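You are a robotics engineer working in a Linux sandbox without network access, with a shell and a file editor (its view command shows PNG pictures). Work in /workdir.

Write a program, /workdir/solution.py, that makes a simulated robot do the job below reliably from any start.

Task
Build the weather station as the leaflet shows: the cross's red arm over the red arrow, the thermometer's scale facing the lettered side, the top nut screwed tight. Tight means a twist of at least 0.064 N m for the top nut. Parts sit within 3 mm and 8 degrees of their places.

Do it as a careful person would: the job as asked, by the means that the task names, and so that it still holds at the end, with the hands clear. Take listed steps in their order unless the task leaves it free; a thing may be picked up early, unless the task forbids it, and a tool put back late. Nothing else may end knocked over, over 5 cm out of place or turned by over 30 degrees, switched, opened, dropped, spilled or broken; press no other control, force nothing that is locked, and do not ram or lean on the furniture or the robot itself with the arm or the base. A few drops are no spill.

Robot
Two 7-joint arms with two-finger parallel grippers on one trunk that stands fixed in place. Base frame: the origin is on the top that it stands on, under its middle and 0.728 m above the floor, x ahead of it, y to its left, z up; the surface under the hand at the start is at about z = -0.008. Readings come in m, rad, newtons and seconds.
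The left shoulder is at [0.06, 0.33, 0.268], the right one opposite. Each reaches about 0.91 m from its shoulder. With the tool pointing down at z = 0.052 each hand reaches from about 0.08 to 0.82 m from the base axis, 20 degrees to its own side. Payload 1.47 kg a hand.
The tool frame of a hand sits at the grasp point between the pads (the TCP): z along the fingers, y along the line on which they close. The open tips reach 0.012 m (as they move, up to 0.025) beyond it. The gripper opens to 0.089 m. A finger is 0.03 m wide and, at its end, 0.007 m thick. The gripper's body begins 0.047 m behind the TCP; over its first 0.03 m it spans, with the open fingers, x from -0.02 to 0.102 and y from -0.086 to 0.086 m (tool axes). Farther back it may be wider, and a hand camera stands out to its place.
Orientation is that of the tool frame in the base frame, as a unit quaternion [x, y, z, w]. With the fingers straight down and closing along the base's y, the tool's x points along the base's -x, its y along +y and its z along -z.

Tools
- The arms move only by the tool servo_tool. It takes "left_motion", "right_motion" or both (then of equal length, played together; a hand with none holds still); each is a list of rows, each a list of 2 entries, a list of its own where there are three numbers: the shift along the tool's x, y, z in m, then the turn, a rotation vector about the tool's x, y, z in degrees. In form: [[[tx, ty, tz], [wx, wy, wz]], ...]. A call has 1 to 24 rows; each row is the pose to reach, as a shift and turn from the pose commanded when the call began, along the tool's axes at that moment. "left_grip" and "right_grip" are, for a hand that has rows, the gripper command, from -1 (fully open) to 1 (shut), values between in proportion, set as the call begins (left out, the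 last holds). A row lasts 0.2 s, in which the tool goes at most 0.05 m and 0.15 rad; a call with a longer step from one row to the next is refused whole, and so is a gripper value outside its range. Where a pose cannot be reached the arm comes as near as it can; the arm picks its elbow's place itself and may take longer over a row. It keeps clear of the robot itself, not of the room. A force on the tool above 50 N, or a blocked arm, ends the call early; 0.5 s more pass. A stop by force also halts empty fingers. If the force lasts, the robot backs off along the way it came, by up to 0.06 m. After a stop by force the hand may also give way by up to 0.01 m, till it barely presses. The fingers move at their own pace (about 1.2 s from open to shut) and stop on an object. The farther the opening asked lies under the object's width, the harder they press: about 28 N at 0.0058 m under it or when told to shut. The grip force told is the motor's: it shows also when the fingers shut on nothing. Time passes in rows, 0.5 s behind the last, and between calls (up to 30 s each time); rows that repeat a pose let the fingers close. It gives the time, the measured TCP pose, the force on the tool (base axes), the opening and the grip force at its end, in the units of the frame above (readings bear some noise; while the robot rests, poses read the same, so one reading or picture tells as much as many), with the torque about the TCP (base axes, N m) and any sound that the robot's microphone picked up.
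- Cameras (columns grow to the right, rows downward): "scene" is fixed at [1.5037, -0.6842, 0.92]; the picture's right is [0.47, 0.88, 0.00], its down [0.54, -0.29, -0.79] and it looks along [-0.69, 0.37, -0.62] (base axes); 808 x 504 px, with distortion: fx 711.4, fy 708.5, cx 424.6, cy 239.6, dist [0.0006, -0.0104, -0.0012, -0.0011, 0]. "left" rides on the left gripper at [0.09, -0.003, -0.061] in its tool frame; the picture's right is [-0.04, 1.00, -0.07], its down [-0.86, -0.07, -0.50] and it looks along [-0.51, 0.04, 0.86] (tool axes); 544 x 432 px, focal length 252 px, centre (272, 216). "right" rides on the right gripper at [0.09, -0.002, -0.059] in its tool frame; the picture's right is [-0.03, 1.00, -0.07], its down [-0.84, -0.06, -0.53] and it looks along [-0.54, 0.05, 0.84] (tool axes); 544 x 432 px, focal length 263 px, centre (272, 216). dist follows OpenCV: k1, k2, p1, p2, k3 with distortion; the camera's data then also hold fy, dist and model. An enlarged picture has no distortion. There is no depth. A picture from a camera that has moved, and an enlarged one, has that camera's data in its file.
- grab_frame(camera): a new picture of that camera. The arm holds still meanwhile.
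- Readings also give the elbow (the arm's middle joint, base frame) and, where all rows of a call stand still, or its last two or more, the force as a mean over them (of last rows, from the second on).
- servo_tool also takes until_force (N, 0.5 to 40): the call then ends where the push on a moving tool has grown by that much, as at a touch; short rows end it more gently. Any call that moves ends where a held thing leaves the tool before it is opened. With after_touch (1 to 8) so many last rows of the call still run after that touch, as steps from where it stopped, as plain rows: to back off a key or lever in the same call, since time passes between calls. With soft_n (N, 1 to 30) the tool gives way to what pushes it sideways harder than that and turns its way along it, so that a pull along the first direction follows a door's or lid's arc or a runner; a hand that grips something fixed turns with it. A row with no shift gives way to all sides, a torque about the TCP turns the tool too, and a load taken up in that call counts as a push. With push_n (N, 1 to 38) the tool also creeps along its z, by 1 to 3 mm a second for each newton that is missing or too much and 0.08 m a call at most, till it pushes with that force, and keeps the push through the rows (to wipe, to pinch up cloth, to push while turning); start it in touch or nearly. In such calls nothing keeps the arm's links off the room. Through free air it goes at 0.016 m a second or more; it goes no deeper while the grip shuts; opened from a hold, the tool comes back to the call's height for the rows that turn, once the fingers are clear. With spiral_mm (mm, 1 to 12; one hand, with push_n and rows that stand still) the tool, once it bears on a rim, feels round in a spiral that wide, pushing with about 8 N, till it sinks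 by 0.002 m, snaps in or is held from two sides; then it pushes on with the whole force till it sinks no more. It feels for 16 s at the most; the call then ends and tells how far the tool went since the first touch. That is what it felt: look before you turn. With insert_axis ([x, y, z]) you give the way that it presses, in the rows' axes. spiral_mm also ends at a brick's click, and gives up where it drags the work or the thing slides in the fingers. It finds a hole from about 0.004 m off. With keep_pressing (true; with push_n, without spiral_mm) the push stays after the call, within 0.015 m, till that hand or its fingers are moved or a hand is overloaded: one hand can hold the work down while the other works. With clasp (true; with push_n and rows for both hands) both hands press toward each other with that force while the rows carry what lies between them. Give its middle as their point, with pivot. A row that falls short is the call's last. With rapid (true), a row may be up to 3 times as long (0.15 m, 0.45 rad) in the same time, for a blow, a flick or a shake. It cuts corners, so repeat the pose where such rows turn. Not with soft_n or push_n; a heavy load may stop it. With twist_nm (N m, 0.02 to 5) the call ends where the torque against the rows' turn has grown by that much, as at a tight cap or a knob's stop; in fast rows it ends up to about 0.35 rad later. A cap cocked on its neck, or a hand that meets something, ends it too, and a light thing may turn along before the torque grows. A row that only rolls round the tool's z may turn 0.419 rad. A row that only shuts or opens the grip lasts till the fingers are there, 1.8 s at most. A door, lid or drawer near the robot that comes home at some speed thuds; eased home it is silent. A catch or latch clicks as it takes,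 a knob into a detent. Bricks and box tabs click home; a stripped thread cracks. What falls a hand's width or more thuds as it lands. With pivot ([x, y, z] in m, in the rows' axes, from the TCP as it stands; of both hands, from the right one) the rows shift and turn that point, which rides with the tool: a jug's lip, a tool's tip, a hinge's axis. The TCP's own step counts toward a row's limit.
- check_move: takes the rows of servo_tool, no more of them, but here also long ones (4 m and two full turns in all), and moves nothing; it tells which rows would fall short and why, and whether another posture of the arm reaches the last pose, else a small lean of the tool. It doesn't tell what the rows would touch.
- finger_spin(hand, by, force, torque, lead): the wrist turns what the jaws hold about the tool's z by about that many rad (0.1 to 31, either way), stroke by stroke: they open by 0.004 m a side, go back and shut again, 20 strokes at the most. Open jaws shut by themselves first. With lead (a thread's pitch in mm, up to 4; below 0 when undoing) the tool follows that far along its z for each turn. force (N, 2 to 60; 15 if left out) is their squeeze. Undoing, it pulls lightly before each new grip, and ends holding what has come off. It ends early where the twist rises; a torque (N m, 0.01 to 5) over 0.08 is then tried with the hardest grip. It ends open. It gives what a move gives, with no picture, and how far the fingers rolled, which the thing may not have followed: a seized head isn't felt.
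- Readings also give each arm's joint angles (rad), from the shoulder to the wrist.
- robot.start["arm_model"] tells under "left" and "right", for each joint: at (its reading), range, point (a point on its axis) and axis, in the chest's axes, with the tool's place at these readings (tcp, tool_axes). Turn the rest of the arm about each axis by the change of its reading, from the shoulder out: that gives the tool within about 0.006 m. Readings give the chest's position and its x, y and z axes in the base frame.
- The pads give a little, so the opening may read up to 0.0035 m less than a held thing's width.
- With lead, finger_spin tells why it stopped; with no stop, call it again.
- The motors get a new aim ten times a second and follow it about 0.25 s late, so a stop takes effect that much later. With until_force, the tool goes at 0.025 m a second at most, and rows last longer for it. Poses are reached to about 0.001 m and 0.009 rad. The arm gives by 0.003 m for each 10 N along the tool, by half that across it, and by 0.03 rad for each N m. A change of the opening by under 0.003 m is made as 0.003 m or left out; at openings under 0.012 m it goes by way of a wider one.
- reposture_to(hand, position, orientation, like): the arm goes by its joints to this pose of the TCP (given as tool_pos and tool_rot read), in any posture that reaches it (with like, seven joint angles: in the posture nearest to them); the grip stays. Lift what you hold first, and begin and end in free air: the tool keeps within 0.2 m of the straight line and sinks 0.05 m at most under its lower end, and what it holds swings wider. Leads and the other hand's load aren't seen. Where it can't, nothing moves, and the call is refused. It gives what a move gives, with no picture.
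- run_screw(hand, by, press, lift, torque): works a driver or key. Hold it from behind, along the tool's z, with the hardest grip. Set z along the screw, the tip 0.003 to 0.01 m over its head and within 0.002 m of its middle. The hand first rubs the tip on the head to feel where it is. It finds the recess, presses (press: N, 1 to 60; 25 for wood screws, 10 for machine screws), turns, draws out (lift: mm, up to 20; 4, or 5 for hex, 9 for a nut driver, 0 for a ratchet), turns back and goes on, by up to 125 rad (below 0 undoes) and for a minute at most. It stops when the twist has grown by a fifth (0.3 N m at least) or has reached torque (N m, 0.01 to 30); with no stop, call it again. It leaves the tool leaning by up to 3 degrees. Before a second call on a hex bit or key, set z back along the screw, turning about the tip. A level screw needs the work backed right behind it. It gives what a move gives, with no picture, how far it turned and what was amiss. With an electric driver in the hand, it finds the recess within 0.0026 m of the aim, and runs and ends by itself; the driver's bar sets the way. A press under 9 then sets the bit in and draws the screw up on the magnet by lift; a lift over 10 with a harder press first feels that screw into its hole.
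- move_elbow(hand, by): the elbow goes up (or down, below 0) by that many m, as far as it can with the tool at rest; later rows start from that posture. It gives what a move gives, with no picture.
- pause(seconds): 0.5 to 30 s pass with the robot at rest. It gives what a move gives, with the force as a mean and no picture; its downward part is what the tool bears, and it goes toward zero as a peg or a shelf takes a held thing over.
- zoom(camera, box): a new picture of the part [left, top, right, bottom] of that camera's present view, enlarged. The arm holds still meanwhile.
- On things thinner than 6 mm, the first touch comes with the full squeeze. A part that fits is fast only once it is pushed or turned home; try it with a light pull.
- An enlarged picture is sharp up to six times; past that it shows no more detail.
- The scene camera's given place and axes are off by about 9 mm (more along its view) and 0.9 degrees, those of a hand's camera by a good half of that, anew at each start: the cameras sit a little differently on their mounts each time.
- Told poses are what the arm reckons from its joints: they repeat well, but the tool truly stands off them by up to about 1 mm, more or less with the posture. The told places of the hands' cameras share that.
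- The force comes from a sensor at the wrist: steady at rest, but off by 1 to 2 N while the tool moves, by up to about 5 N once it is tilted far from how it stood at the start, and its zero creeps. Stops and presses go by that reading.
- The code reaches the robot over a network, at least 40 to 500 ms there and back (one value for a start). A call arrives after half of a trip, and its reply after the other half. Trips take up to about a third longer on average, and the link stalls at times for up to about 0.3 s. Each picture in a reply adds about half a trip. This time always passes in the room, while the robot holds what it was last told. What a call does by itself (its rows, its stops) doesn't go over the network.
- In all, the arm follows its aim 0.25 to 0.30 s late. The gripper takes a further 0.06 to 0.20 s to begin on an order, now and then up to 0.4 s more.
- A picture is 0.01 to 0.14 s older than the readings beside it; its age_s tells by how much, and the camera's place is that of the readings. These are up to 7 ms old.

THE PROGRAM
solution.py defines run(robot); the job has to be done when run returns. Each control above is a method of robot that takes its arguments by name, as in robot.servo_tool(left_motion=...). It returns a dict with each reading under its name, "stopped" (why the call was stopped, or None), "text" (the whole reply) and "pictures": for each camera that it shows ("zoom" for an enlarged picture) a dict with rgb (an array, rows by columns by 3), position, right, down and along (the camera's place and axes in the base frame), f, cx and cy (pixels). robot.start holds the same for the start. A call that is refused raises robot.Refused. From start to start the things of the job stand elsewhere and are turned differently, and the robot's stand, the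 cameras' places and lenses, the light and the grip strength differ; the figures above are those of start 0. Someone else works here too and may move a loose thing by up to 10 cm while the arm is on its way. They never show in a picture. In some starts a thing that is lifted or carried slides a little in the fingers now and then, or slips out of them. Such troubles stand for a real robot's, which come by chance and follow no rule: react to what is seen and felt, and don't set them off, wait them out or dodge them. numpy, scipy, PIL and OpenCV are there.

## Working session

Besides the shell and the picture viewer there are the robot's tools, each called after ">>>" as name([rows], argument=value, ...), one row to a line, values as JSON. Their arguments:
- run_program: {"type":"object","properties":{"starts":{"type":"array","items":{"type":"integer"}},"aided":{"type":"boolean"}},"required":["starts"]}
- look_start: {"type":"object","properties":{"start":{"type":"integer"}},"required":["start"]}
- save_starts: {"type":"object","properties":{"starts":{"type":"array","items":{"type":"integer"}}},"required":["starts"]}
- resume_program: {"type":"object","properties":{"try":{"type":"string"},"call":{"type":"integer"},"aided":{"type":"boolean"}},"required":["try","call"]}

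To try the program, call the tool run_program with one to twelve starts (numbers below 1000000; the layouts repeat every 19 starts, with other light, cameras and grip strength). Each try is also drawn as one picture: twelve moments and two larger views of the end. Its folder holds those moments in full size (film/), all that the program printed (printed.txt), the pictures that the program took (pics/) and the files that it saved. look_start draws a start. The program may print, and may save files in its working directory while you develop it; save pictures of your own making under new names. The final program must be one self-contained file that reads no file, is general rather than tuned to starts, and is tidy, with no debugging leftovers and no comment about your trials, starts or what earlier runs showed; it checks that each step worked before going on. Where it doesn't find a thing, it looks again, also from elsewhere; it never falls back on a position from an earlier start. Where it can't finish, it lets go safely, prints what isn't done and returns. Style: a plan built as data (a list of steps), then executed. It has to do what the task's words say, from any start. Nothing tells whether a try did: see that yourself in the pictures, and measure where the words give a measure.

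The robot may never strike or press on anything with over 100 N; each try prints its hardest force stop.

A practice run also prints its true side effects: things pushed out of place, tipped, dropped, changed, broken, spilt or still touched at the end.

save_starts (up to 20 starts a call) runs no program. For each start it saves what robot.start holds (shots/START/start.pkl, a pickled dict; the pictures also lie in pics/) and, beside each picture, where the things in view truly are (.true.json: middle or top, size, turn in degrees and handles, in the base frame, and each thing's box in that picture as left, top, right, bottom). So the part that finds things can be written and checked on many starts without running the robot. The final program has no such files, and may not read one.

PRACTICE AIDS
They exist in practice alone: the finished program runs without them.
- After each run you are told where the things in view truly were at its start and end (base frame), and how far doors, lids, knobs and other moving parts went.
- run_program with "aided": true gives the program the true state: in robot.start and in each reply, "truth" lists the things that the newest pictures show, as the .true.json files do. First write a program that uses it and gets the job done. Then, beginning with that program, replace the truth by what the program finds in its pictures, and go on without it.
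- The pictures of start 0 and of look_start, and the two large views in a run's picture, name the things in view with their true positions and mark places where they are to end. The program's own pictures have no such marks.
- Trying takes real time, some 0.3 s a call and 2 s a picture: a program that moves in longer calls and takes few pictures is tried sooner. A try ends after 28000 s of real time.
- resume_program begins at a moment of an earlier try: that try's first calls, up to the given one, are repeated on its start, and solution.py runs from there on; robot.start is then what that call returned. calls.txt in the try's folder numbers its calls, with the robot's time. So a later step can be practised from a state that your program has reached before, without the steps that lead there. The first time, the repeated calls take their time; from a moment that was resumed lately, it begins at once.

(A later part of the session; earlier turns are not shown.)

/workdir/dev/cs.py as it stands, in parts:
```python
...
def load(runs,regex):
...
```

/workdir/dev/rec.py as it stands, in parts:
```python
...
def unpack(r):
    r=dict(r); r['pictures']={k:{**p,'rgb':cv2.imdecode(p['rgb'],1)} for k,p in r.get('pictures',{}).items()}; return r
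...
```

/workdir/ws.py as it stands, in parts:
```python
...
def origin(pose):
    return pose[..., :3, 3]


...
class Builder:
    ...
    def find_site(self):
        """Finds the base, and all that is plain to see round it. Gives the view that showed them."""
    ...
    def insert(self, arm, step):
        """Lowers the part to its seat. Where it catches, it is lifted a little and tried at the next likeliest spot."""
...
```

```bash
cd /workdir; sed -n 330,433p src/60_site.py; grep -n -i leaflet src/*.py
```

```text
    def best_lookout(self, arm, thing):
        tools = self.lookouts(arm, thing.middle, 0.2 + thing.shape.radius)
        polar = arm.to_polar(tools)
        costs = 0.01 * norm(polar[:, 4:], axis=1) + 0.002 * abs(polar[:, 3] - arm.to_polar(arm.tool)[3])
        return tools[np.argmin(costs + [4 * self.hidden_share(thing, tool @ arm.mount) for tool in tools])]

    def route(self, arm, goal):
        """The lowest way for the tool to the goal that keeps well clear of everything, or None."""
        balls = np.vstack([self.obstacles(arm, arm.load)]
                          + [other.bulk(other.joints) for other in self.arms if other is not arm])

        def gaps(tools):
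            _, hand, links = self.room(arm, tools, arm.opening, balls)
            if arm.load:
                x, y, z = arm.load.shape.corners.T
                box = np.array([[(x.min(), x.max()), (0, abs(y).max()), (z.min(), z.max())]])
                hand = np.minimum(hand, self.gap(arm, tools @ arm.held, box, balls))
            return hand, links

        ends = np.array([arm.tool, goal])
        hand_ends, link_ends = gaps(ends)
        farthest = arm.to_polar(ends)[:, 1].max()
        best, least = None, 0.012 + 0.02 * self.daring
        for height in np.arange(origin(ends)[:, 2].min(), 0.52, 0.035):
            for distance in [1] + [d for d in (0.58, 0.45) if d < farthest]:
                path = arm.swing(goal, height, distance)
                if arm.postures(path)[1][len(path) // 8:].min() <= 0:
                    continue
                hand_gap, link_gap = gaps(path)
                away = 0.15 * cdist(origin(path), origin(ends))
                lack = max((np.minimum((hand_ends + away).min(1) - 3 * MM, 0.025) - hand_gap).max(),
                           (np.minimum((link_ends + away).min(1) - 3 * MM, 0.03) - link_gap).max())
                if lack <= 0:
                    return path
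                if lack < least and min(3 * hand_gap.min(), link_gap.min()) > -8 * MM * self.daring:
                    best, least = path, lack
        return best

    def swivel_for(self, arm, path):
        """The swivel of the elbow to set out with, so that the shoulder and the links stay clear along a path."""
        swivels = np.array([arm.joints[2], 0.3, 0, -0.3, -0.6, -0.9, -1.2])
        starts, ease = arm.postures(np.tile(arm.tool, (len(swivels), 1, 1)), swivels)
        starts[0], ease[0] = arm.joints, 1
        tracks = arm.drift(starts, path)
        joints = tracks.reshape(-1, 7)
        gaps = ball_gaps(np.hstack([arm.link_balls(joints), arm.housing(joints)]), self.obstacles(arm, arm.load))
        strain = 400 * np.maximum(0.008 - gaps, 0) + 4 * ramp(arm.leeway(joints), 0.15, -0.1)
        costs = strain.reshape(tracks.shape[:2]).max(1) + (tracks[:, -1, 2] - WORK_SWIVEL) ** 2
        costs += 0.7 * (swivels != swivels[0])
        return swivels[np.where(ease > 0, costs, np.inf).argmin()]

    def laid(self, shape, pose, point, view):
        """The pose moved along the sight of one of the shape's points until it stands on the ground."""
        pixel, attitude = view.project(apply_one(pose, point)), shift(-origin(pose)) @ pose
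        above = apply_one(attitude, point)[2] - lowest_point(attitude, shape.corners)
        for _ in range(2):
            level = 0 if self.base is None else self.ground(apply_one(pose, shape.middle * Z))
            if shape is BASE and self.base is not None:
                level = self.centre[2]
            pose = shift(view.lands(pixel, level + above) - apply_one(attitude, point)) @ attitude
        return pose

    def search(self, thing, view, centre, extent):
        """Looks through a view for the thing, within the extent of the centre.
        Gives (agreement, pose) for each likely place, best first."""
        kind = thing.kind if self.holder(thing) else thing.kind.packed
        shape, bodies = kind.shape, self.bodies(thing)
        colour, anchor, radius = kind.spot.colour, np.multiply(kind.spot.point, MM), kind.spot.radius * MM

        def astray(points):
            outside = 0 * points[..., 0] if self.base is None else self.outside("board", points)
            return abs(outside - np.clip(outside, *np.multiply(kind.off_board, MM)))

        def examine(spot, rest):
            guesses = shift(spot) @ kind.attitudes(rest, 4) @ shift(-anchor)
            turning = len(guesses) > 1
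            grain = max(shape.radius / 32 * turning, 0.7 * MM)
            score, pose = lock_on(shape, [self.laid(shape, guess, anchor, view) for guess in guesses],
                                  view, bodies, 1.6 * radius, grain)
            if score < GLIMPSED:
                return 0, pose
            pose = refine(shape, self.laid(shape, pose, shape.middle, view), [view], bodies,
                          (0.01, 0.01, 0.0005, 0.3, 0.3, 5 * turning), (3 * grain, 1.5 * grain, max(grain / 2, MM)))
            middle = apply_one(pose, shape.middle)
            if not view.shows(middle[None], bodies)[0] or view.shows(apply(pose, shape.skin), bodies).mean() < 0.5:
                return 0, pose
            return agreement(shape, pose, view, bodies) - 0.03 * (rest != 0) - 0.5 * astray(middle), pose

        height = centre[2] + anchor[2] - shape.corners[:, 2].min()
        spots = blobs(view, colour, radius, height, centre, extent)
        if thing.name in PARTS:
            raised = view.lands(view.project(spots), height + BASE_HEIGHT)
            on_base = np.flatnonzero(self.outside("base", raised) < 0)
            spots = np.insert(spots, on_base, raised[on_base], axis=0)
        spots = spots[view.shows(spots, bodies) & (astray(spots) < 0.17)]
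        found = []
        for spot in spots[np.argsort(astray(spots) > 0, kind="stable")][:kind.spot.rivals]:
            found.append(ranked(examine(spot, rest) for rest in kind.rests)[0])
            if found[-1][0] > max(SURE, shape.typical) and not shape.clear:
                break
        return ranked(item for item in found if item[0] > GLIMPSED)


src/00_head.py:1:"""Builds the weather station of the leaflet with two arms, a scene camera and two hand cameras."""
src/20_shapes.py:134:def leaflet_shape():
src/20_shapes.py:146:LEAFLET = leaflet_shape()
src/50_plan.py:142:    "leaflet": Kind(LEAFLET, Spot("green", (120, -72, 44), 35), off_board=(0, 220)),
src/60_site.py:106:        clouds = [as_balls(apply(thing.pose, thing.shape.cloud), 7 * MM * (thing.name == "leaflet"))
src/80_builder.py:61:        """Lifts the arms out of the way and finds the base, the leaflet and all parts."""
```

```bash
cd /workdir; cat dev/lf2.py; sed -n 130,150p src/20_shapes.py; sed -n 136,175p src/50_plan.py; sed -n 1,125p src/60_site.py
```

```text
import cs,rec,sys,pickle,glob,types; from ws import *
E=[]
for d in sorted(g for p in('02[05]_*','03[247]_*','029*') for g in glob.glob('/workdir/runs/'+p)):
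    st=pickle.load(open(sorted(glob.glob(d+'/state_*'))[0],'rb')); L=st['things']['leaflet']['pose']
    R=pickle.load(open(d+'/rec_000.pkl','rb')); T=[t for r in R if isinstance(r[2],dict) for t in r[2].get('truth',[]) if t['name']=='leaflet']
    if not T: continue
    e=np.r_[(apply_one(L,LEAFLET.middle)-T[0]['centre'])@L[:3,:3]*1e3,wrap(heading(L[:3,0])-T[0]['yaw'])]; E.append(e)
    if norm(e[:3])>8 or abs(e[3])>1.5: print(d[14:],int(d.split('start')[1])%19,e.round(1),open(d+'/out.txt').read().split('search leaflet scene ')[1][2:6])
print(len(E),np.median(E,0).round(1),np.median(np.abs(E),0).round(1))
    solids = [lathe((12, 0), (12, 16))] + [apply(turn(Z, angle), piece) for angle in (0, 120, 240) for piece in arm]
    return Shape([("yellow", solid) for solid in solids], bored(4.5, 16))


def leaflet_shape():
    face = shift((0, -96, 3)) @ turn(X, 60)
    picture = apply(face, rectangle((47, 194), (24, 71), 0))
    return Shape([("", apply(face, block((-210, 210), (0, 303), (-3, 0))))], [(picture, face[:3, 2], "green")])


BASE = Shape([("green", block((-140, 140), (-45, 45), (-28, 0)))],
             [(circle(20.65, 0, x=-105), Z, None),
              (rectangle((-6.55, 6.55), (-6.55, 6.55), 0), Z, None),
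              (rectangle((89.4, 120.6), (-4.55, 4.55), 0), Z, None),
              (np.array([(-10, 20.3, 0), (10, 20.3, 0), (0, 42.3, 0)]), Z, "red")])
BOARD = Shape([("", block((-400, 400), (-180, 140), (-37, -28)))])
LEAFLET = leaflet_shape()
MAST = Shape([("", block((-5.8, 5.8), (-5.8, 5.8), (0, 75.4))), ("", lathe((11.9, 58.4), (11.9, 59.3), (11.2, 60))),
              ("", lathe((4, 76), (4, 148), (3.15, 150), sides=24))], [(circle(11.2, 60), Z, None)])
MAST_HOLDER = Shape([("amber", block((-25, 25), (-25, 25), (-4, 15.5)))])
CROSS = cross_shape()
        return self.ledges[min(self.ledges, key=lambda ledge: abs(ledge - self.seat[2] - height / MM))] * MM


FIXTURES = {
    "base": Kind(BASE, Spot("green", (0, 0, 0), 50, 30)),
    "board": Kind(BOARD),
    "leaflet": Kind(LEAFLET, Spot("green", (120, -72, 44), 35), off_board=(0, 220)),
}

FLAT = (0, 30, 50, 65, 180)
CUPS = [spare_grip(tuple(apply_one(turn(Z, angle), (53, -5, 14))), 14, 6, (angle, angle + 180))
        for angle in (0, 120, 240)]
DISCS = [spare_grip(tuple(apply_one(turn(Z, angle), (51.3, 0, 2.5))), 20.2, 4, (angle, angle + 180))
         for angle in SQUARE]
FINS = [spare_grip((x, 0, z), 5, 4, (0, 180), (0,), banks=(-20, 0, 20)) for x, z in ((48, 11), (-56, 15), (-56, 5))]
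SPACERS = Kind(SPACER, Spot("black", (0, 0, 8), 9, 36, 0.8),
               [Grip((0, 0, 12), 18, 5), *stubby_grips(18)], period=0, rests=(0, 90), leans=(0, 15, 25, 90))

# Large things come first, so that they are known when small ones of their colour are sought.
PARTS = {
    "thermometer": Kind(THERMOMETER, Spot("orange", (0, 0, 45), 20),
                        [Grip((0, 0, 79), 8, 11, (0, 180)), Grip((0, 0, 70), 30, 1, (90, 270), (0, -13, 13), ALL_ROUND),
                         Grip((0, 0, 70), 8, 1, (0, 180), (0, -8, 8), ALL_ROUND)],
                        rests=(0, 90, -90), leans=(0, 90), play=1.5, holder=THERMOMETER_HOLDER),
    "mast": Kind(MAST, Spot("striped", (0, 0, 60), 18, 60),
                 [Grip((0, 0, 130), 8, 25, rolls=True),
                  Grip((0, 0, 100), 8, 3, ANY_WAY, (0, -5, 5, -10, 10), ALL_ROUND, rolls=True)],
                 period=90, rests=(0, 95), leans=(0, 95), play=1.5, holder=MAST_HOLDER),
    "funnel": Kind(FUNNEL, Spot("blue", (0, 0, 22), 25),
                   [Grip((0, 0, 26), 54.8, 7, tilts=ALL_ROUND, squeeze=6), spare_grip((0, 0, 3), 32.8, 3)],
                   period=0, rests=(0, 58, 180), leans=(0, 20, 58, 95, 180)),
    "rotor": Kind(ROTOR, Spot("yellow", (0, 0, 12), 12),
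                  [Grip((0, 0, 12), 24, 6, tuple(range(0, 360, 60)), (-12, -9, -6, 6, 9, 12), rolls=True), *CUPS],
                  period=120, rests=(0, 180), leans=FLAT),
    "vane": Kind(VANE, Spot("red", (0, 0, 10), 12),
                 [Grip((0, 0, 11), 24, 5, (-15, 0, 15, 165, 180, 195), rolls=True), *FINS,
                  spare_grip((0, 0, 16), 24, 1.5, (90, 270), (-8, 8), sink=3.5), endwise_grip(16)],
                 rests=(0, 90, -90, 180), leans=(*FLAT, 90)),
    "cross": Kind(CROSS, Spot("red", (0, 48, 4), 9), [Grip((0, 0, 13), 26, 4, SQUARE, (0, -6, 6)), *DISCS],
                  rests=(0, 180), leans=FLAT),
# ---------------------------------------------------------------------------
# The site: where things are believed to be, and where an arm has room among them.
# ---------------------------------------------------------------------------

BASE_HEIGHT, BOARD_HEIGHT = 28 * MM, 9 * MM
TRUNK = np.array([(0, 0, 0.02, 0.065), (-0.02, 0, 0.09, 0.07),
                  *[(-0.01, 0, z, 0.04) for z in np.arange(0.15, 0.9, 0.04)]])
STANDOFF, HOVER = 0.08, 0.03
LET_GO = 12     # the millimetres by which the jaws open to let go
PLACE_TOLERANCE, TURN_TOLERANCE = 3 * MM, 7
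SWAY = 0.02     # how far a thing that stands in the base may lean, in rad
GLIMPSED, SEEN, SURE = 0.36, 0.62, 0.8


@dataclass(eq=False)
class Thing:
    name: str
    kind: Kind
    pose: np.ndarray = None
    lost_at: np.ndarray = None
    fitted: bool = False
    poor_grasps: list = field(default_factory=list)
    tried_grips: list = field(default_factory=list)

    @property
    def shape(self):
        return self.kind.shape

    @property
    def middle(self):
        return apply_one(self.pose, self.shape.middle)

    @property
    def corners(self):
        return apply(self.pose, self.shape.corners)

    def lose(self):
        self.lost_at, self.pose = self.middle, None


@dataclass
class Transfer:
    arm: Arm
    grip: Grip
    grasp: np.ndarray
    opening: float
    cost: float


class Site:
    def __init__(self, arms):
        self.arms = arms
        self.things = {name: Thing(name, kind) for name, kind in {**FIXTURES, **PARTS}.items()}
        self.daring = 0     # from 0 to 1: how much of their safety margins the arms give up
        self.chance = np.random.default_rng(0)

    @property
    def base(self):
        return self.things["base"].pose

    @property
    def centre(self):
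        """The point of the board under the middle of the base."""
        return origin(self.base) - BASE_HEIGHT * Z

    def holder(self, thing):
        return self.things.get(f"{thing.name} holder")

    def note(self, thing, pose):
        """Takes a thing as found. Where a thing is first found, there is also its holder."""
        thing.pose = pose
        if thing.kind.holder and not self.holder(thing):
            holder = Thing(f"{thing.name} holder", Kind(thing.kind.holder), pose)
            self.things[holder.name] = holder

    def known(self, *but):
        return [thing for thing in self.things.values() if thing.pose is not None and thing not in but]

    def bodies(self, *but):
        return [(thing.shape, thing.pose) for thing in self.known(self.things["board"], *but)]

    def outside(self, name, points):
        """How far points lie outside the footprint of the base or the board; below 0 inside."""
        shape, pose = self.things[name].shape, self.things[name].pose
        local = apply(inv(pose), np.reshape(points, (-1, 3))) - shape.middle
        return (abs(local) - np.ptp(shape.corners, axis=0) / 2)[:, :2].max(1).reshape(np.shape(points)[:-1])

    def ground(self, points, margin=0.0):
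        """The height of the base, the board or the table under each point."""
        return (origin(self.base)[2] - BASE_HEIGHT * (self.outside("base", points) > margin)
                - BOARD_HEIGHT * (self.outside("board", points) > margin))

    def floor(self, points):
        """The height that a hand keeps above: that of the ground, plus the tallest thing not yet found."""
        missing = [np.ptp(thing.shape.corners[:, 2]) for thing in self.things.values() if thing.pose is None]
        return self.ground(points, 2 * MM) + max(missing, default=0)

    def rebase(self, board):
        """Moves all beliefs along with the board to its better known pose. Gives that move."""
        move = board @ inv(self.things["board"].pose)
        for thing in self.known():
            thing.pose = move @ thing.pose
        return move

    def obstacles(self, arm, *but):
        clouds = [as_balls(apply(thing.pose, thing.shape.cloud), 7 * MM * (thing.name == "leaflet"))
                  for thing in self.known(self.things["board"], *but)]
        return np.vstack([TRUNK, *clouds] + [other.at_rest for other in self.arms if other is not arm])

    def gap(self, arm, poses, boxes, balls):
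        """For each pose of some boxes that an arm carries, their distance to the balls, its column and the floor."""
        corners = apply(poses, np.vstack(mirrored(boxes)))
        return np.minimum(box_gaps(poses, boxes, np.vstack([balls, arm.column])),
                          (corners[..., 2] - self.floor(corners)).min(1))

    def room(self, arm, tools, opening, balls, least_ease=-1):
        """For each tool pose: the arm's ease, the gap round the gripper and the gap round the links."""
        joints, ease = arm.postures(tools)
        hand_gap, link_gap = np.zeros((2, len(tools)))
        live = ease >= least_ease
        if live.any():
            hand_gap[live] = self.gap(arm, tools[live], gripper_boxes(opening), balls)
            link_gap[live] = ball_gaps(arm.link_balls(joints[live]), balls)
        return ease, hand_gap, link_gap
```

```bash
cd /workdir; for d in runs/037_start42[0-9] runs/032_start403 runs/020_start10[03]; do echo $d $(grep -m2 'search leaflet' $d/out.txt | cut -c1-150); done; cat src/70_eyes.py
```

```text
runs/037_start421 [ 13 t13 c5] search leaflet scene ['0.93 (181.6 -23.2 -10.8) l0', '0.62 (960.5 36.7 -10.8) l0', '0.58 (936.8 -55.5 -10.8) l0']
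runs/037_start422 [ 13 t11 c2] search leaflet scene ['0.95 (220.1 -291.3 -1.5) l0']
runs/037_start423 [ 13 t12 c4] search leaflet scene ['0.88 (179.1 120.4 -15.2) l0']
runs/037_start424 [ 13 t11 c2] search leaflet scene ['0.98 (164.0 53.3 -0.8) l0']
runs/037_start425 [ 13 t14 c3] search leaflet scene ['0.96 (179.8 -4.8 1.0) l0', '0.67 (989.6 145.9 0.5) l0', '0.62 (956.6 22.2 0.6) l0']
runs/037_start426 [ 13 t12 c2] search leaflet scene ['0.97 (254.0 15.9 -2.3) l0', '0.55 (1024.7 153.8 -2.4) l0']
runs/037_start427 [ 13 t12 c6] search leaflet scene ['0.88 (267.7 -291.4 -12.0) l0']
runs/037_start428 [ 13 t13 c6] search leaflet scene ['0.95 (268.2 -360.9 -4.9) l0', '0.69 (279.9 -338.0 -5.2) l0', '0.63 (290.3 -436.7 -5.1) l0']
runs/037_start429 [ 13 t13 c3] search leaflet scene ['0.96 (247.1 221.0 -25.0) l0', '0.57 (712.1 -493.0 -25.2) l0']
runs/032_start403 [ 13 t12 c2] search leaflet scene ['0.92 (248.1 -285.2 -0.3) l0']
runs/020_start100 [ 13 t12 c1] search leaflet scene ['0.93 (189.0 129.1 1.1) l0']
runs/020_start103 [ 13 t13 c1] search leaflet scene ['0.96 (250.4 26.9 -8.8) l0']
# ---------------------------------------------------------------------------
# The eyes: taking pictures, and correcting beliefs by them.
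# ---------------------------------------------------------------------------

FINE = (3 * MM, 1.5 * MM, 0.8 * MM, 0.6 * MM)


class Eyes:
    def __init__(self, link, site):
        self.link, self.site = link, site
        self.scene = Camera("scene", link.readings["pictures"]["scene"])

    def outlook(self, camera):
        """The camera's whole view as it stands now, but with no new picture."""
        view = View.of(camera.picture, camera)
        for arm in self.site.arms:
            view.limbs.append((gripper_shape(round(arm.opening, 3)), arm.tool))
            if arm.camera is camera:
                view.told = arm.tool @ arm.mount
            else:
                view.limbs.append((Balls(arm.link_balls(arm.joints[None])[0]), np.eye(4)))
        return view

    def zoom(self, whole, low, high):
        box = np.round(np.clip([low, high], 0, whole.size)).astype(int).ravel().tolist()
        picture = self.link.call("zoom", camera=whole.camera.name, box=box)["pictures"]["zoom"]
        return View.of(picture, whole.camera, whole.limbs)

    def look(self, camera, points, border):
        """A new picture of some points, with a border in metres."""
        whole = self.outlook(camera)
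        pixels, margin = whole.project(points), border / whole.grain(points.mean(0))
        low, high = np.clip([pixels.min(0) - margin, pixels.max(0) + margin], 0, whole.size)
        size = whole.size * np.clip(((high - low) / whole.size).max(), 1 / 6, 1)
        low = np.clip((low + high - size) / 2, 0, whole.size - size)
        return self.zoom(whole, low, low + size)

    def panorama(self, camera, tiles):
        """A new picture of the camera's whole view, put together from tiles x tiles enlarged ones."""
        whole = self.outlook(camera)
        wide = replace(whole, rgb=np.zeros((*whole.size[::-1] * tiles, 3), np.uint8),
                       focal=whole.focal * tiles, centre=(whole.centre + 0.5) * tiles - 0.5)
        for cell in np.ndindex(tiles, tiles):
            low = whole.size * cell / tiles
            tile = self.zoom(whole, low - whole.size / 130, low + whole.size * (1 / tiles + 1 / 130))
            scale = wide.focal / tile.focal
            cv2.warpAffine(tile.rgb, np.column_stack([np.diag(scale), wide.centre - scale * tile.centre]),
                           tuple(wide.size), wide.rgb, cv2.INTER_LINEAR, cv2.BORDER_TRANSPARENT)
            wide.told = tile.told
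        return wide

    def base_agreement(self, pose, view):
        """How well a view shows the base at a pose, with all other things moved along with it."""
        move = pose @ inv(self.site.base)
        bodies = [(shape, move @ other) for shape, other in self.site.bodies(self.site.things["base"])]
        return agreement(BASE, pose, view, bodies)

    def base_as_seen(self, shape, view, bodies):
        """The pose at which a view of a camera that is not yet calibrated shows the base."""
        depths, turns = block(np.arange(-3, 4) * 0.012, range(-2, 3)).T
        locked, fitted = self.site.base, []
        for span in (0.05, 0.015, 0.015):
            guesses = shift(np.outer(depths, unit(origin(locked - view.eye)))) @ locked @ turn(Z, turns)
            locked = lock_on(BASE, guesses, view, bodies, span, 2 * MM)[1]
            fitted.append(refine(shape, locked, [view], bodies, (0.01, 0.01, 0.01, 1, 1, 1), (8 * MM, 4 * MM, *FINE)))
        return max(fitted, key=lambda pose: self.base_agreement(pose, view))

    def calibrate(self, views, shape, error):
        """Corrects the views' camera, which may be off by the error (m, degrees), by the base, which is level.
        Gives the base's pose."""
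        base, bodies = self.site.base, self.site.bodies(self.site.things["base"])
        spread = np.repeat([error[0], 2 * error[0], np.radians(error[1]), 0.02, 0, np.radians(2)], (2, 1, 3, 3, 2, 1))
        poses = [self.base_as_seen(shape, view, bodies) for view in views]

        def place(x, view):
            return view.eye @ inv(view.told @ nudge(x[:6] * spread[:6])) @ base @ nudge(x[6:] * spread[6:])

        x = fit(shape, views, place, 12, bodies, (2 * MM, 2 * MM, 1.5 * MM, MM), 100, poses) * spread
        camera, base = views[0].camera, base @ nudge(x[6:])
        camera.correction = nudge(x[:6])
        if min(self.base_agreement(base, view) for view in views) < SURE - 0.4 * self.site.daring:
            raise Trouble(f"the {camera.name} camera does not show the base clearly")
        samples = []
        for view in views:
            points = apply(base, BOARD.skin[BOARD.normal[:, 2] > 0.9])
            u, v = np.round(view.project(points[view.shows(points, [(BASE, base)])])).astype(int).T
            samples.append(view.rgb[v, u])
        camera.grey = np.median(np.vstack(samples), axis=0)
        return base

    def track(self, thing, guess, views, span):
        """Follows a loose thing that lies within the span of the guess in the last view.
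        It is taken to rest flat on the ground unless it clearly doesn't. Gives (agreement, pose)."""
        shape, view, bodies = thing.shape, views[-1], self.site.bodies(thing)
        turning = thing.kind.period > 0 or 10 < lean(guess) < 170
        guesses = about(apply_one(guess, shape.middle), turn(Z, np.arange(-12, 13, 4) if turning else [0])) @ guess
        locked = lock_on(shape, guesses, view, bodies, min(span, shape.radius), max(shape.radius / 60, 0.6 * MM))[1]
        free = refine(shape, locked, [view], bodies, (0.01, 0.01, 0.004, 3, 3, 5 * turning), FINE[:2])
        free = refine(shape, free, views, bodies, (0.005, 0.005, 0.005, 6, 6, 3 * turning), FINE)
        found = [(agreement(shape, free, view, bodies) - 0.06, free)]
        holder = self.site.holder(thing)
        whole = thing.kind.packed.shape if holder and norm(origin(holder.pose - free)) < 0.02 else shape
        for pose in (locked, free):
            pose = self.site.laid(whole, levelled(pose, shape.middle, thing.kind.rests), shape.middle, view)
            pose = refine(shape, pose, views, bodies, (0.005, 0.005, 0.0004, *[thing.kind.play] * 2, 3 * turning), FINE)
            found.append((agreement(shape, pose, view, bodies), pose))
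        return ranked(found)[0]

    def identify(self, thing, point, views):
        """Finds a thing that may lie or lean any way near the point, in views from several sides.
        Gives (agreement, pose)."""
        shape, bodies = thing.shape, self.site.bodies(thing)
        twins = [other.middle for other in self.site.known(thing) if other.kind is thing.kind]
        grain = max(shape.radius / 60, MM)

        def rate(middle, attitudes, span):
            poses, places = attitudes @ shift(-shape.middle), middle + block(*[np.linspace(-span, span, 29)] * 3)
            scores = joint_scores(shape, shift(middle) @ poses, views, [], places - middle, grain)
            heights = places[:, 2] - self.site.ground(places, -shape.radius)
            scores -= lowest_point(poses, shape.corners)[:, None] + heights < -MM - span / 8
            for twin in twins:
                scores -= norm(places - twin, axis=1) < shape.radius
            return ranked(zip(scores.max(1), attitudes, places[scores.argmax(1)]))

        found = []
        for rest in thing.kind.rests:
            starts = []
            for _, attitude, middle in rate(point, thing.kind.attitudes(rest, 6), 0.03):
                if all(norm(rotvec_of(attitude.T @ other)) > 0.6 for other, _ in starts):
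                    starts.append((attitude, middle))
            for attitude, middle in starts[:2]:
                for step in (3, 14, 14, 8, 8, 4, 4, 2, 2):
                    _, attitude, middle = rate(middle, attitude @ wobbles(step), 14 * grain)[0]
                pose = refine(shape, shift(middle) @ attitude @ shift(-shape.middle), views, bodies,
                              (0.005, 0.005, 0.005, 8, 8, 8), FINE)
                score = np.mean([agreement(shape, pose, view, bodies) for view in views])
                points = apply(pose, shape.cloud)
                afloat = abs((points[:, 2] - self.site.ground(points, -3 * MM)).min())
                found.append((score - 0.015 * (lean(pose) > 100) - 0.05 * ramp(afloat, 2 * MM, 9 * MM), score, pose))
        return ranked(found)[0][1:]

    def track_seated(self, thing, seat, view):
        """Follows a part that should be at the height of its seat. Gives (agreement, pose)."""
        shape, bodies = thing.shape, self.site.bodies(thing)
        guesses = seat @ turn(Z, np.arange(-24, 25, 4) if thing.kind.period else [0])
        pose = lock_on(shape, guesses, view, bodies, 0.015, max(shape.radius / 60, 0.6 * MM))[1]
        pose = refine(shape, pose, [view], bodies, (0.003, 0.003, 0.0001, 1, 1, 5 * (thing.kind.period > 0)), FINE)
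        return agreement(shape, pose, view, bodies), pose

    def track_load(self, arm, views):
        """Finds how the arm's upright load sits between the pads. It is taken not to have slid unless it clearly has.
        Gives (agreement, pose in the tool's frame)."""
        shape, pinch, view = arm.load.shape, arm.grip.pinch, views[0]
        tool = view.told @ inv(arm.mount)
        guess = tool @ arm.held
        axes = shift(apply_one(guess, pinch)) @ turn(Z, heading(tool[:3, 1]) - 90)
        up, roll = -tool[:3, 2], 8 * arm.grip.rolls
        widest = roll * max(arm.offers, 1) ** 2
        turned = lock_on(shape, guess @ turn(Z, np.arange(-widest, widest + 1, 2)), view, [], 0.003, 0.5 * MM, up)[1]
        steady = refine(shape, shift(origin(guess - turned)) @ turned, views, [],
                        (0.002, 0.001, 0.0002, 0.1, 0.3, roll), FINE[1:], axes, [turned] * len(views))
        drops, swings = block(np.arange(-24, 7, 3) * MM, range(-20, 21, 4)).T
        guesses = shift(np.outer(drops, up)) @ axes @ turn(Y, swings) @ inv(axes) @ guess
        slid = [refine(shape, pose, views, [], (0.002, 0.001, 0.002, 0.1, 2, roll), FINE, axes)
                for _, pose in ranked(slide(shape, guesses, view, [], 0.015, 0.6 * MM, up))[:3]]
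        found = []
        for pose in (steady, *slid):
            sideways = abs(apply_one(inv(axes) @ pose, pinch)[0])
            doubt = 0.04 * (pose is not steady) + 0.12 * ramp(sideways, MM, 5 * MM)
            found.append((agreement(shape, pose, view, []) - doubt, pose))
        score, pose = ranked(found)[0]
        return score, inv(tool) @ pose

    def track_base(self, view):
        """Follows the base and what is built on it, which can slide a little on the board. Gives the agreement."""
        base, bodies = self.site.base, self.site.bodies(self.site.things["base"])
        locked = lock_on(BASE, base @ turn(Z, np.arange(-4, 5)), view, bodies, 0.03, 2 * MM)[1]
        found = [(agreement(BASE, base, view, bodies) + 0.04, base)]
        for guess, doubt in ((base, 0), (locked, 0.02)):
            pose = refine(BASE, guess, [view], bodies, (0.005, 0.005, 0, 0, 0, 2), FINE[:3])
            found.append((agreement(BASE, pose, view, bodies) - doubt, pose))
        score, pose = ranked(found)[0]
        if score > SEEN and norm(apply(pose - base, BASE.corners), axis=1).max() > 2 * MM:
            self.site.move_base(pose)
        return score

    def track_socket(self, thing, views, arm):
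        """Corrects the pose of the base, or of a thing that stands in it with a little play, past the arm's load."""
        play = 0.1 if thing.name == "base" else 1
        spread = (0.001, 0.001, 0.0004, play, play, 3 * play * (thing.kind.period > 0))
        views = [replace(view, limbs=[*view.limbs, (arm.load.shape, view.told @ inv(arm.mount) @ arm.held)])
                 for view in views]
        shape, bodies = thing.shape, self.site.bodies(thing, arm.load)
        offsets = block(*[np.arange(-6, 6.1, 0.5) * MM] * 2, [0])
        offset = offsets[joint_scores(shape, [thing.pose], views, bodies, offsets, 0.5 * MM).argmax()]
        found = []
        for guess, reaches, doubt in ((thing.pose, (5 * MM, *FINE), 0), (shift(offset) @ thing.pose, FINE[1:], 0.02)):
            pose = refine(shape, guess, views, bodies, spread, reaches, guess)
            found.append((np.mean([agreement(shape, pose, view, bodies) for view in views]) - doubt, pose))
        return ranked(found)[0][1]

    def read_scale(self, thermometer, view):
        """Turns the belief about the upright thermometer so that its scale is on its -y, with the bulb near its foot.
        Gives the side that the view shows: "scale", "back" or None."""
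        pose, bodies = thermometer.pose, self.site.bodies(thermometer)
        score, locked = lock_on(THERMOMETER, pose @ turn(Z, (0, 180)), view, bodies, 0.008, 0.7 * MM)
        seen_at = shift(origin(locked - pose)) @ pose
        facing = unit(apply_one(inv(pose), origin(view.eye)) - THERMOMETER.middle)[1]
        face = block(range(-10, 11), [4 * np.sign(facing)], range(21, 76)) * MM
        face = face[view.shows(apply(seen_at, face), bodies)]
        if score < SEEN or abs(facing) < 0.25 or len(face) < 600:
            return None
        u, v = np.round(view.project(apply(seen_at, face))).astype(int).T
        tinted = view.hsv[v, u, 1] > 0.56
        if 0.33 < tinted.mean() < 0.67:
            return None
        side = "scale" if tinted.mean() < 0.5 else "back"
        if (side == "scale") == (facing > 0):
            pose = pose @ turn(Z, 180)
        bulb, top = (tinted[abs(face[:, 2] - z * MM) < 5 * MM] for z in (25.5, 64.5))
        if side == "scale" and len(bulb) >= len(top) > 100 and top.mean() > bulb.mean() + 0.12:
            pose = pose @ about(THERMOMETER.middle, turn(Y, 180))
        thermometer.pose = pose
        return side
```

```bash
cd /workdir; cat src/40_arm.py; cat dev/sp.py; cat dev/cs.py
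```

```text
# ---------------------------------------------------------------------------
# The arms: gripper geometry, kinematics and moves.
# ---------------------------------------------------------------------------

FULL_OPENING = 0.0888
AMPLE = 0.04
DOWNWARD = turn(X, 180)
WORK_SWIVEL, REST_SWIVEL = -0.25, -0.55


class Trouble(Exception):
    """Something did not work out; the step can be tried again."""


def tip_reach(opening):
    """How far the finger tips stand beyond the TCP."""
    return np.sqrt(0.055 ** 2 - (opening / 2 - 0.009) ** 2) - 0.030


def gripper_boxes(opening):
    """The gripper's half with y >= 0, as boxes of (x, y, z) ranges in the tool frame."""
    half, tip = opening / 2 / MM, tip_reach(opening) / MM
    return MM * np.array([
        [(-16, 16), (half, half + 7), (tip - 42, tip)],
        [(-8, 8), (half + 7, half + 12), (tip - 42, tip - 8)],
        [(-15, 15), (half, half + 20), (tip - 55, tip - 42)],
        [(-15, 15), (min(half, 20), min(half + 48, 86)), (-80, tip - 55)],
        [(-20, 28), (0, 50), (-80, -47)],
        [(-37, 37), (0, 50), (-160, -80)],
        [(-56, -30), (0, 16), (-120, -80)],
        [(28, 110), (0, 14), (-100, -63)]])


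def mirrored(boxes):
    """The corners of each box, and those of its mirror image in y."""
    return [block(*box) * (1, side, 1) for box in boxes for side in (-1, 1)]


@lru_cache(maxsize=None)
def gripper_shape(opening):
    """The gripper as far as it can stand in a camera's way."""
    return Shape([("", corners / MM) for corners in mirrored(gripper_boxes(opening)[:6])])


@dataclass
class Balls:
    """The links of an arm as far as they stand in a camera's way."""
    balls: np.ndarray

    def hides(self, pose, eye, points, swell=0.0):
        rays, centres = points - eye, apply(pose, self.balls[:, :3]) - eye
        share = np.clip(rays @ centres.T / (rays ** 2).sum(1, keepdims=True), 0, 1)
        return (norm(share[..., None] * rays[:, None] - centres, axis=2) < self.balls[:, 3] + swell).any(1)


def box_gaps(tools, boxes, balls):
    """For each tool pose, the least distance from its boxes, mirrored in y, to the balls (x, y, z, radius)."""
    low, high = boxes[..., 0].min(0) - AMPLE, boxes[..., 1].max(0) + AMPLE
    middles, halves = boxes.mean(2), np.ptp(boxes, axis=2) / 2
    bounds = apply(tools, block((low[0], high[0]), (-high[1], high[1]), (low[2], high[2]))).reshape(-1, 3)
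    balls = balls[(abs(np.clip(balls[:, :3], bounds.min(0), bounds.max(0)) - balls[:, :3]) <= balls[:, 3:]).all(1)]
    centres, radii = balls[:, :3].T.copy(), balls[:, 3]
    gaps = np.full(len(tools), AMPLE)
    for i, tool in enumerate(tools):
        points = tool[:3, :3].T @ (centres - origin(tool)[:, None])
        points[1] = abs(points[1])
        near = ((points + radii > low[:, None]) & (points - radii < high[:, None])).all(0)
        if near.any():
            outside = abs(points[:, None, near] - middles.T[..., None]) - halves.T[..., None]
            distance = np.sqrt((np.maximum(outside, 0) ** 2).sum(0)) + np.minimum(outside.max(0), 0)
            gaps[i] = min(AMPLE, (distance.min(0) - radii[near]).min())
    return gaps


def ball_gaps(links, balls):
    """For each set of link balls, the least distance to the other balls."""
    tall = balls[balls[:, 2] + balls[:, 3] > links[..., 2].min() - 0.11]
    tall = tall[np.unique(np.round(tall / 0.015), axis=0, return_index=True)[1]]
    gaps = cdist(links.reshape(-1, 4)[:, :3], tall[:, :3]) - tall[:, 3]
    return (gaps.min(1).reshape(links.shape[:-1]) - links[..., 3]).min(-1)


def as_balls(points, radius=0.0):
    return np.column_stack([points, np.full(len(points), radius)])


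class Link:
    """The robot's controls, with its newest readings."""

    def __init__(self, robot):
        self.robot, self.readings = robot, dict(robot.start)

    def call(self, control, **arguments):
        try:
            reply = getattr(self.robot, control)(**arguments)
        except self.robot.Refused as refusal:
            raise Trouble(f"{control} was refused: {refusal}") from refusal
        self.readings.update(reply)
        return reply


class Arm:
    def __init__(self, link, side):
        self.link, self.side = link, side
        start = link.readings
        model, chest = start["arm_model"][side], shift(start["chest position"])
        chest[:3, :3] = np.transpose(start["chest axes"])
        self.at, self.limits = np.array(model["at"]), np.array(model["range"])
        self.pivots, self.axes = apply(chest, model["point"]), unit(np.array(model["axis"]) @ chest[:3, :3].T)
        self.model_tool = chest @ shift(model["tcp"])
        self.model_tool[:3, :3] = chest[:3, :3] @ np.transpose(model["tool_axes"])
        self.shoulder = self.pivots[0]
        self.roll_sense = -np.sign(self.axes[6] @ self.model_tool[:3, 2])
        self.rest = self.from_polar((28 * np.sign(self.shoulder[1]), 0.29, 0.42, 0, 0, 0))
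        self.column = np.array([(*self.shoulder[:2], z, radius) for z, radius in (
            (0, 0.068), (0.05, 0.052), (0.09, 0.052), (0.13, 0.052), (0.17, 0.056), (0.22, 0.07), (0.268, 0.085))])
        self.at_rest = self.bulk(self.postures(self.rest[None], REST_SWIVEL)[0][0])
        self.camera = Camera(side, start["pictures"][side])
        self.mount = inv(self.tool) @ View.of(self.camera.picture, self.camera).told
        self.board = None
        self.lag = np.eye(4)
        self.load, self.grip, self.held = None, None, None
        self.offers = 0     # how often the load has been offered to its socket with this hold

    @property
    def tool(self):
        pose = shift(self.link.readings[f"{self.side}_tool_pos"])
        pose[:3, :3] = Rotation.from_quat(self.link.readings[f"{self.side}_tool_rot"]).as_matrix()
        return pose

    @property
    def opening(self):
        return self.link.readings[f"{self.side}_grip_width"]

    @property
    def joints(self):
        return np.array(self.link.readings[f"{self.side}_joint angles"])

    def reluctance(self, point):
        """A cost for working at a point with this arm rather than with the other."""
        return 8 * ((point - self.shoulder)[:2] ** 2).sum() + 0.5 * (self.board is None)

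    def chain(self, joints):
        """For a stack of joint angles: the tool poses, and each joint's pivot and axis."""
        pose = np.eye(4)
        pivots, axes = [], []
        for pivot, axis, angle in zip(self.pivots, self.axes, (joints - self.at).T):
            pose = pose @ shift(pivot) @ twist(np.multiply.outer(angle, axis)) @ shift(-pivot)
            pivots.append(apply_one(pose, pivot))
            axes.append(pose[:, :3, :3] @ axis)
        return pose @ self.model_tool, np.stack(pivots, 1), np.stack(axes, 1)

    def nearer(self, joints, tools, free):
        """The joint angles after the least change of the free ones toward the tool poses, and the miss before it."""
        reached, pivots, axes = self.chain(joints)
        error = np.hstack([origin(tools) - origin(reached), 0.3 * rotvec_of(tools @ inv(reached))])
        slopes = np.concatenate([np.cross(axes, origin(reached)[:, None] - pivots), 0.3 * axes], 2) * free[:, None]
        step = np.linalg.solve(slopes @ slopes.swapaxes(1, 2) + 1e-4 * np.eye(7), slopes @ error[..., None])[..., 0]
        return joints + step / np.maximum(1, abs(step).max(1, keepdims=True) / 0.5), norm(error, axis=1)

    def postures(self, tools, swivel=WORK_SWIVEL):
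        """Elbow-up joint angles for a stack of tool poses, with the third joint at the swivel, and their ease:
        how far they are from stretch and joint limits, where 0 is at a limit and 1 is fit for work."""
        polar = self.to_polar(tools)
        joints = np.tile([0, 0.2, 0, 1.6, 0, 1.2, 0], (len(tools), 1))
        joints[:, 0] = np.radians(polar[:, 0]) * np.sign(self.axes[0, 2]) - swivel
        joints[:, 2] = swivel
        joints[:, 6] = np.radians(polar[:, 3]) * self.roll_sense
        for _ in range(12):
            joints, miss = self.nearer(joints, tools, np.arange(7) != 2)
        ease = np.min([(0.645 - norm(self.chain(joints)[1][:, 5] - self.shoulder, axis=1)) / 0.012,
                       self.leeway(joints) / 0.25,
                       (1.6 - abs(joints[:, 4])) / 0.3,
                       (joints[:, 5] + 0.25) / 0.25], axis=0)
        return joints, np.where(miss < 0.002, ease, -1)

    def leeway(self, joints):
        return np.minimum(joints - self.limits[:, 0], self.limits[:, 1] - joints).min(-1)

    def drift(self, joints, tools):
        """The joint angles that the arm picks by itself through the tool poses, from each of a stack of postures."""
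        track = []
        for tool in tools:
            for _ in range(2):
                joints = self.nearer(joints, tool, np.ones(7))[0]
            track.append(joints)
        return np.stack(track, 1)

    def housing(self, joints):
        """The ball round the housing that stands out sideways from the shoulder."""
        outward = self.chain(joints)[2][:, 1] * np.sign(self.axes[0, 2])
        return as_balls(self.shoulder + 0.075 * outward, 0.058)[:, None]

    def link_balls(self, joints):
        """Balls (x, y, z, radius) that fill the cranked upper arm, the forearm and the wrist."""
        tools, pivots, _ = self.chain(joints)
        crank = self.housing(joints)[:, 0, :3] - self.shoulder
        upper_arm, forearm = unit(pivots[:, 2] - self.shoulder), unit(pivots[:, 5] - pivots[:, 3])
        knots = [self.shoulder + 1.2 * crank + 0.03 * upper_arm, self.shoulder + crank + 0.1 * upper_arm,
                 self.shoulder + 0.2 * upper_arm, pivots[:, 2], pivots[:, 3], pivots[:, 3] + 0.14 * forearm,
                 pivots[:, 5], apply_one(tools, (0, 0, -0.247)), apply_one(tools, (0, 0, -0.16))]
        counts, radii = (2, 3, 2, 1, 3, 4, 2, 3), (0.058, 0.058, 0.055, 0.06, 0.06, 0.05, 0.05, 0.042)
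        return np.stack([as_balls(a + share * (b - a), radius)
                         for a, b, count, radius in zip(knots, knots[1:], counts, radii)
                         for share in np.arange(1, count + 1) / count], 1)

    def bulk(self, joints):
        """Balls that hold the whole arm in a posture, with its column and its hand."""
        hand = as_balls(apply_one(self.chain(joints[None])[0], (0.02, 0, -0.07)), 0.115)
        return np.vstack([self.column + (0, 0, 0, 0.03), self.link_balls(joints[None])[0], hand])

    def to_polar(self, tools):
        """Tool poses as bearing and distance from the shoulder, height, roll and two tilts (degrees, m)."""
        offset = origin(tools) - self.shoulder
        bearing = heading(offset)
        local = turn(Z, -bearing) @ tools
        tilts = unit(np.cross(-Z, local[..., :3, 2])) * tilt(local)[..., None]
        roll = heading((twist(-np.radians(tilts)) @ local)[..., :3, 0])
        return np.stack([bearing, norm(offset[..., :2], axis=-1), origin(tools)[..., 2], roll,
                         tilts[..., 0], tilts[..., 1]], -1)

    def from_polar(self, polar):
        bearing, distance, height, roll, *tilts = np.moveaxis(np.asarray(polar, float), -1, 0)
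        level = 0 * height
        return (shift(self.shoulder * (1, 1, 0)) @ turn(Z, bearing) @ shift(np.stack([distance, level, height], -1))
                @ twist(np.radians(np.stack([*tilts, level], -1))) @ turn(Z, roll) @ DOWNWARD)

    def swing(self, goal, height, distance):
        """Poses round the shoulder from the tool's own to the goal, crossing at this height and distance."""
        start, end = self.to_polar(self.tool), self.to_polar(goal)
        start[3] += 360 * np.round((np.degrees(self.joints[6]) * self.roll_sense - start[3]) / 360)
        corners = np.array([start, start, end, end])
        corners[1:3, 1] = np.clip(corners[1:3, 1], 0.22, distance)
        corners[1:3, 2] = np.maximum(corners[1:3, 2], height)
        dense = self.from_polar(np.concatenate([np.linspace(a, b, 200) for a, b in zip(corners, corners[1:])]))
        steps = inv(dense[:-1]) @ dense[1:]
        rows = np.cumsum(np.maximum(norm(origin(steps), axis=1) / 0.03, norm(rotvec_of(steps), axis=1) / 0.11))
        return dense[1 + np.searchsorted(rows, np.linspace(0, rows[-1], int(rows[-1]) + 2)[1:] - 1e-9)]

    def servo(self, poses, opening=None, **options):
        """Takes the tool through the poses, one for each row. Gives the reason for a stop, or None.
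        Rows count from the pose last commanded, which the tool misses by a small lag."""
        steps = inv(self.tool @ self.lag) @ np.asarray(poses)
        rows = [[origin(step).tolist(), np.degrees(rotvec_of(step)).tolist()] for step in steps]
        options[f"{self.side}_motion"] = rows
        if opening is not None:
            options[f"{self.side}_grip"] = float(np.clip(1 - 2 * opening / FULL_OPENING, -1, 1))
        stopped = self.link.call("servo_tool", **options)["stopped"]
        trust = 0 if stopped else 0.8 * ramp(norm(origin(steps[-1])), 0.1, 0)
        self.lag = blend(np.eye(4), inv(self.tool) @ poses[-1], trust)
        return stopped

    def reposture(self, tool, swivel):
        self.link.call("reposture_to", hand=self.side, position=origin(tool).tolist(),
                       orientation=Rotation.from_matrix(tool[:3, :3]).as_quat().tolist(),
                       like=self.postures(tool[None], swivel)[0][0].tolist())

    def swivel_to(self, swivel):
        """Swings the elbow round, in steps so small that the tool stays where it is."""
        tool, now = self.tool, self.joints[2]
        for angle in np.linspace(now, swivel, 1 + int(np.ceil(abs(swivel - now) / 0.35)))[1:]:
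            self.reposture(tool, angle)

    def follow(self, poses):
        """Moves through free air, and comes to rest at the last pose."""
        for part in np.array_split(poses, -(-len(poses) // 20)):
            stopped = self.servo([*part, part[-1], part[-1]])
            if stopped or norm(origin(self.tool) - origin(part[-1])) > 8 * MM:
                raise Trouble(f"the {self.side} arm did not get through: {stopped}")

    def line(self, goal, stride):
        """Poses from the one last commanded straight to the goal, a stride apart at most."""
        start = self.tool @ self.lag
        between = inv(start) @ goal
        count = int(max(norm(origin(between)) / stride, norm(rotvec_of(between)) / 0.1)) + 1
        return blend(start, goal, np.arange(1, count + 1) / count)

    def glide(self, goal, stride=0.02):
        self.follow(self.line(goal, stride))

    def feel(self, goal, force, stride=1.5 * MM):
        """Goes straight for the goal until something pushes back. Tells whether it was stopped."""
        poses = self.line(goal, stride)
        return any(self.servo(part, until_force=force) for part in np.array_split(poses, -(-len(poses) // 24)))

    def approach(self, goal):
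        """Goes gently to a goal among things. Only a touch at the very end does no harm."""
        touched = self.feel(goal, 5, 4 * MM)
        if norm(origin(self.tool) - origin(goal)) > (2.5 if touched else 4) * MM:
            raise Trouble(f"the {self.side} hand was held up")
        if touched:
            self.servo([self.tool @ shift(-2 * MM * Z)])

    def set_opening(self, opening):
        self.servo([self.tool @ self.lag], opening)

    def holds(self, grip):
        return abs(self.opening - grip.opening(-1)) < 3 * MM and self.link.readings[f"{self.side}_gripper_force"] > 4

    def check_load(self):
        if not self.holds(self.grip):
            raise Trouble(f"the {self.load.name} has left the fingers")


import cs,rec,glob,sys,re,pickle,types,time; from ws import *; import ws
for d in sorted(g for p in('02[05]_*','03[247]_*','029*') for g in glob.glob('/workdir/runs/'+p))[int(sys.argv[1])::2]:
    R=pickle.load(open(d+'/rec_000.pkl','rb')); Zs=[r for r in R if r[0]=='zoom'][:9]; it=iter(Zs)
    T=[np.array(t['centre']) for t in R[0][2].get('truth',[]) if t['name']=='spacer']
    TB=[np.array(t['centre']) for r in R if isinstance(r[2],dict) for t in r[2].get('truth',[]) if t['name']=='weather station base']
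    if not T: continue
    rb=types.SimpleNamespace(start=rec.unpack(R[0][2]),zoom=lambda **k:rec.unpack(next(it)[2]),Refused=KeyError); b=Builder(rb)
    b.link.readings.update(rec.unpack(Zs[0][2])); t0=time.time(); v=b.find_site(); t1=time.time()-t0
    off=b.things['base'].middle-TB[0]; S=[b.things[n] for n in('lower spacer','upper spacer')]
    res=['-' if s.pose is None else 'ok' if min(norm(s.middle-off-t) for t in T)<.02 else 'WRONG' for s in S]
    for s in S: s.pose=None
    spots=blobs(v,'black',.009,b.site.centre[2]+.008,b.site.centre,.65); o=b.site.outside('board',spots); spots=spots[v.shows(spots,b.site.bodies())&(o<.08)]
    rk=[int(np.argmin(norm(spots-off-t,axis=1))) if norm(spots-off-t,axis=1).min()<.025 else None for t in T]
    print(d[14:],res,'ranks',rk,'of',len(spots),round(t1)) if res!=['ok','ok'] else 0
"""case store: python cs.py RUN... extracts tracker cases into runs/RUN/cases_*.pkl ; load(runs, regex) gives them for the current ws.py"""
import sys,re,glob,pickle,os; sys.path.insert(0,'/workdir/dev'); sys.path.insert(0,'/workdir')
import numpy as np,cv2
def extract(run):
    import rp
    ws,C,b=rp.cases(run); out=[]; memo={}
    for c in C:
        if c['kind'] in('search','calib'): continue
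        vs=[]
        for v in c['views']:
            if id(v.rgb) not in memo: memo[id(v.rgb)]=cv2.imencode('.png',v.rgb,[cv2.IMWRITE_PNG_COMPRESSION,1])[1]
            vs.append(dict(png=memo[id(v.rgb)],cam=(v.camera.name,v.camera.correction,v.camera.grey),told=v.told,focal=v.focal,centre=v.centre,
               limbs=[(s.balls if hasattr(s,'balls') else round(2*abs(s.corners[0,1]),3),p) for s,p in v.limbs]))
        out.append({**{k:v for k,v in c.items() if k not in('shape','bodies')},'views':vs})
    for f in glob.glob(f'/workdir/runs/{run}/cases_*.pkl'): os.remove(f)
    for i in range(0,len(out),60): pickle.dump(out[i:i+60],open(f'/workdir/runs/{run}/cases_{i:03d}.pkl','wb'))
def load(runs,regex):
    import ws
    K={**ws.FIXTURES,**ws.PARTS}; SH={n:k.shape for n,k in K.items()}; SH.update({n+' holder':k.holder for n,k in K.items() if k.holder})
    for f in sorted(g for r in runs.split(',') for g in glob.glob(f'/workdir/runs/{r}/cases_*.pkl')):
        for c in pickle.load(open(f,'rb')):
            if re.search(regex,c['tag']):
                c['views']=[ws.View(cv2.imdecode(v['png'],1),ws.Camera(v['cam'][0],None,*v['cam'][1:]),v['told'],v['focal'],v['centre'],[(ws.gripper_shape(s) if np.ndim(s)==0 else ws.Balls(s),p) for s,p in v['limbs']]) for v in c['views']]
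                c['shape']=SH[c['name']]; c['bodies']=[(SH[n],p) for n,p in c['poses'].items() if p is not None and n not in('board',c['name'])] if c['kind']!='load' else []
                c['label']=c['run'].replace('_start','s')+' '+c['tag']
                yield c
def site_of(c):
    import ws
    s=ws.Site([])
    for n,p in c['poses'].items():
        if n not in s.things: s.things[n]=ws.Thing(n,ws.Kind(s.things[n[:-7]].kind.holder),fitted=True)
        s.things[n].pose=p
    e=ws.Eyes.__new__(ws.Eyes); e.site=s
    return s,e
if __name__=='__main__':
    for r in sys.argv[1:]:
        for d in sorted(glob.glob('/workdir/runs/'+r)): extract(os.path.basename(d))
```

```bash
cd /workdir; cat src_bak_0108/[0-9]*.py > /tmp/ws_old.py; cat > dev/lf4.py <<'E'
import cs,rec,glob,sys,re,pickle,types,time,importlib; sys.path.insert(0,'/tmp')
import numpy as np
for mod in ('ws_old','ws'):
  ws=importlib.import_module(mod)
  for drop in (0,1):
    d='/workdir/runs/037_start421'
    R=pickle.load(open(d+'/rec_000.pkl','rb')); Zs=[r for r in R if r[0]=='zoom'][:9]; it=iter(Zs)
    rb=types.SimpleNamespace(start=rec.unpack(R[0][2]),zoom=lambda **k:rec.unpack(next(it)[2]),Refused=KeyError); b=ws.Builder(rb)
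    if drop:
        for n in ws.PARTS: del b.things[n]
    b.link.readings.update(rec.unpack(Zs[0][2])); v=b.find_site(); L=b.things['leaflet']
    print(mod,drop,None if L.pose is None else ws.origin(L.pose).round(3),[ws.origin(a.tool).round(2) for a in b.arms],[r[0] for r in R[:8]], list(rec.unpack(Zs[0][2]))[:5])
E
dev/py lf4.py
```

```text
ws_old 0 None [array([0.43, 0.18, 0.26]), array([ 0.44, -0.13,  0.28])] ['start', 'servo_tool', 'servo_tool', 'reposture_to', 'reposture_to', 'zoom', 'zoom', 'zoom'] ['stopped', 'text', '2.95 times; it has an f, cx and cy of its own', 'truth', 'pictures']
ws_old 1 None [array([0.43, 0.18, 0.26]), array([ 0.44, -0.13,  0.28])] ['start', 'servo_tool', 'servo_tool', 'reposture_to', 'reposture_to', 'zoom', 'zoom', 'zoom'] ['stopped', 'text', '2.95 times; it has an f, cx and cy of its own', 'truth', 'pictures']
ws 0 None [array([0.43, 0.18, 0.26]), array([ 0.44, -0.13,  0.28])] ['start', 'servo_tool', 'servo_tool', 'reposture_to', 'reposture_to', 'zoom', 'zoom', 'zoom'] ['stopped', 'text', '2.95 times; it has an f, cx and cy of its own', 'truth', 'pictures']
ws 1 None [array([0.43, 0.18, 0.26]), array([ 0.44, -0.13,  0.28])] ['start', 'servo_tool', 'servo_tool', 'reposture_to', 'reposture_to', 'zoom', 'zoom', 'zoom'] ['stopped', 'text', '2.95 times; it has an f, cx and cy of its own', 'truth', 'pictures']
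```

```bash
cd /workdir; sed -i "s/b.link.readings.update(rec.unpack(Zs\[0\]\[2\]))/[b.link.readings.update(rec.unpack(r[2])) for r in R[1:5]]/" dev/lf3.py dev/sp.py; export OMP_NUM_THREADS=1 OPENBLAS_NUM_THREADS=1; (timeout 550 dev/py lf3.py 0 > /tmp/l0.txt 2>&1 &  timeout 550 dev/py lf3.py 1 > /tmp/l1.txt 2>&1; wait); cat /tmp/l0.txt /tmp/l1.txt
```

```text
[[4.0, 1.6, 0.7], [5.5, 1.4, 0.6], [3.8, 1.3, 0.5]] [[7.3, 4.7, 1.9], [13.7, 4.0, 1.8], [6.3, 4.4, 1.2]]
[[4.8, 2.3, 1.0], [4.4, 2.2, 0.8], [2.8, 1.4, 0.6]] [[11.8, 8.1, 2.4], [8.0, 8.6, 2.1], [6.1, 3.0, 1.2]]
```

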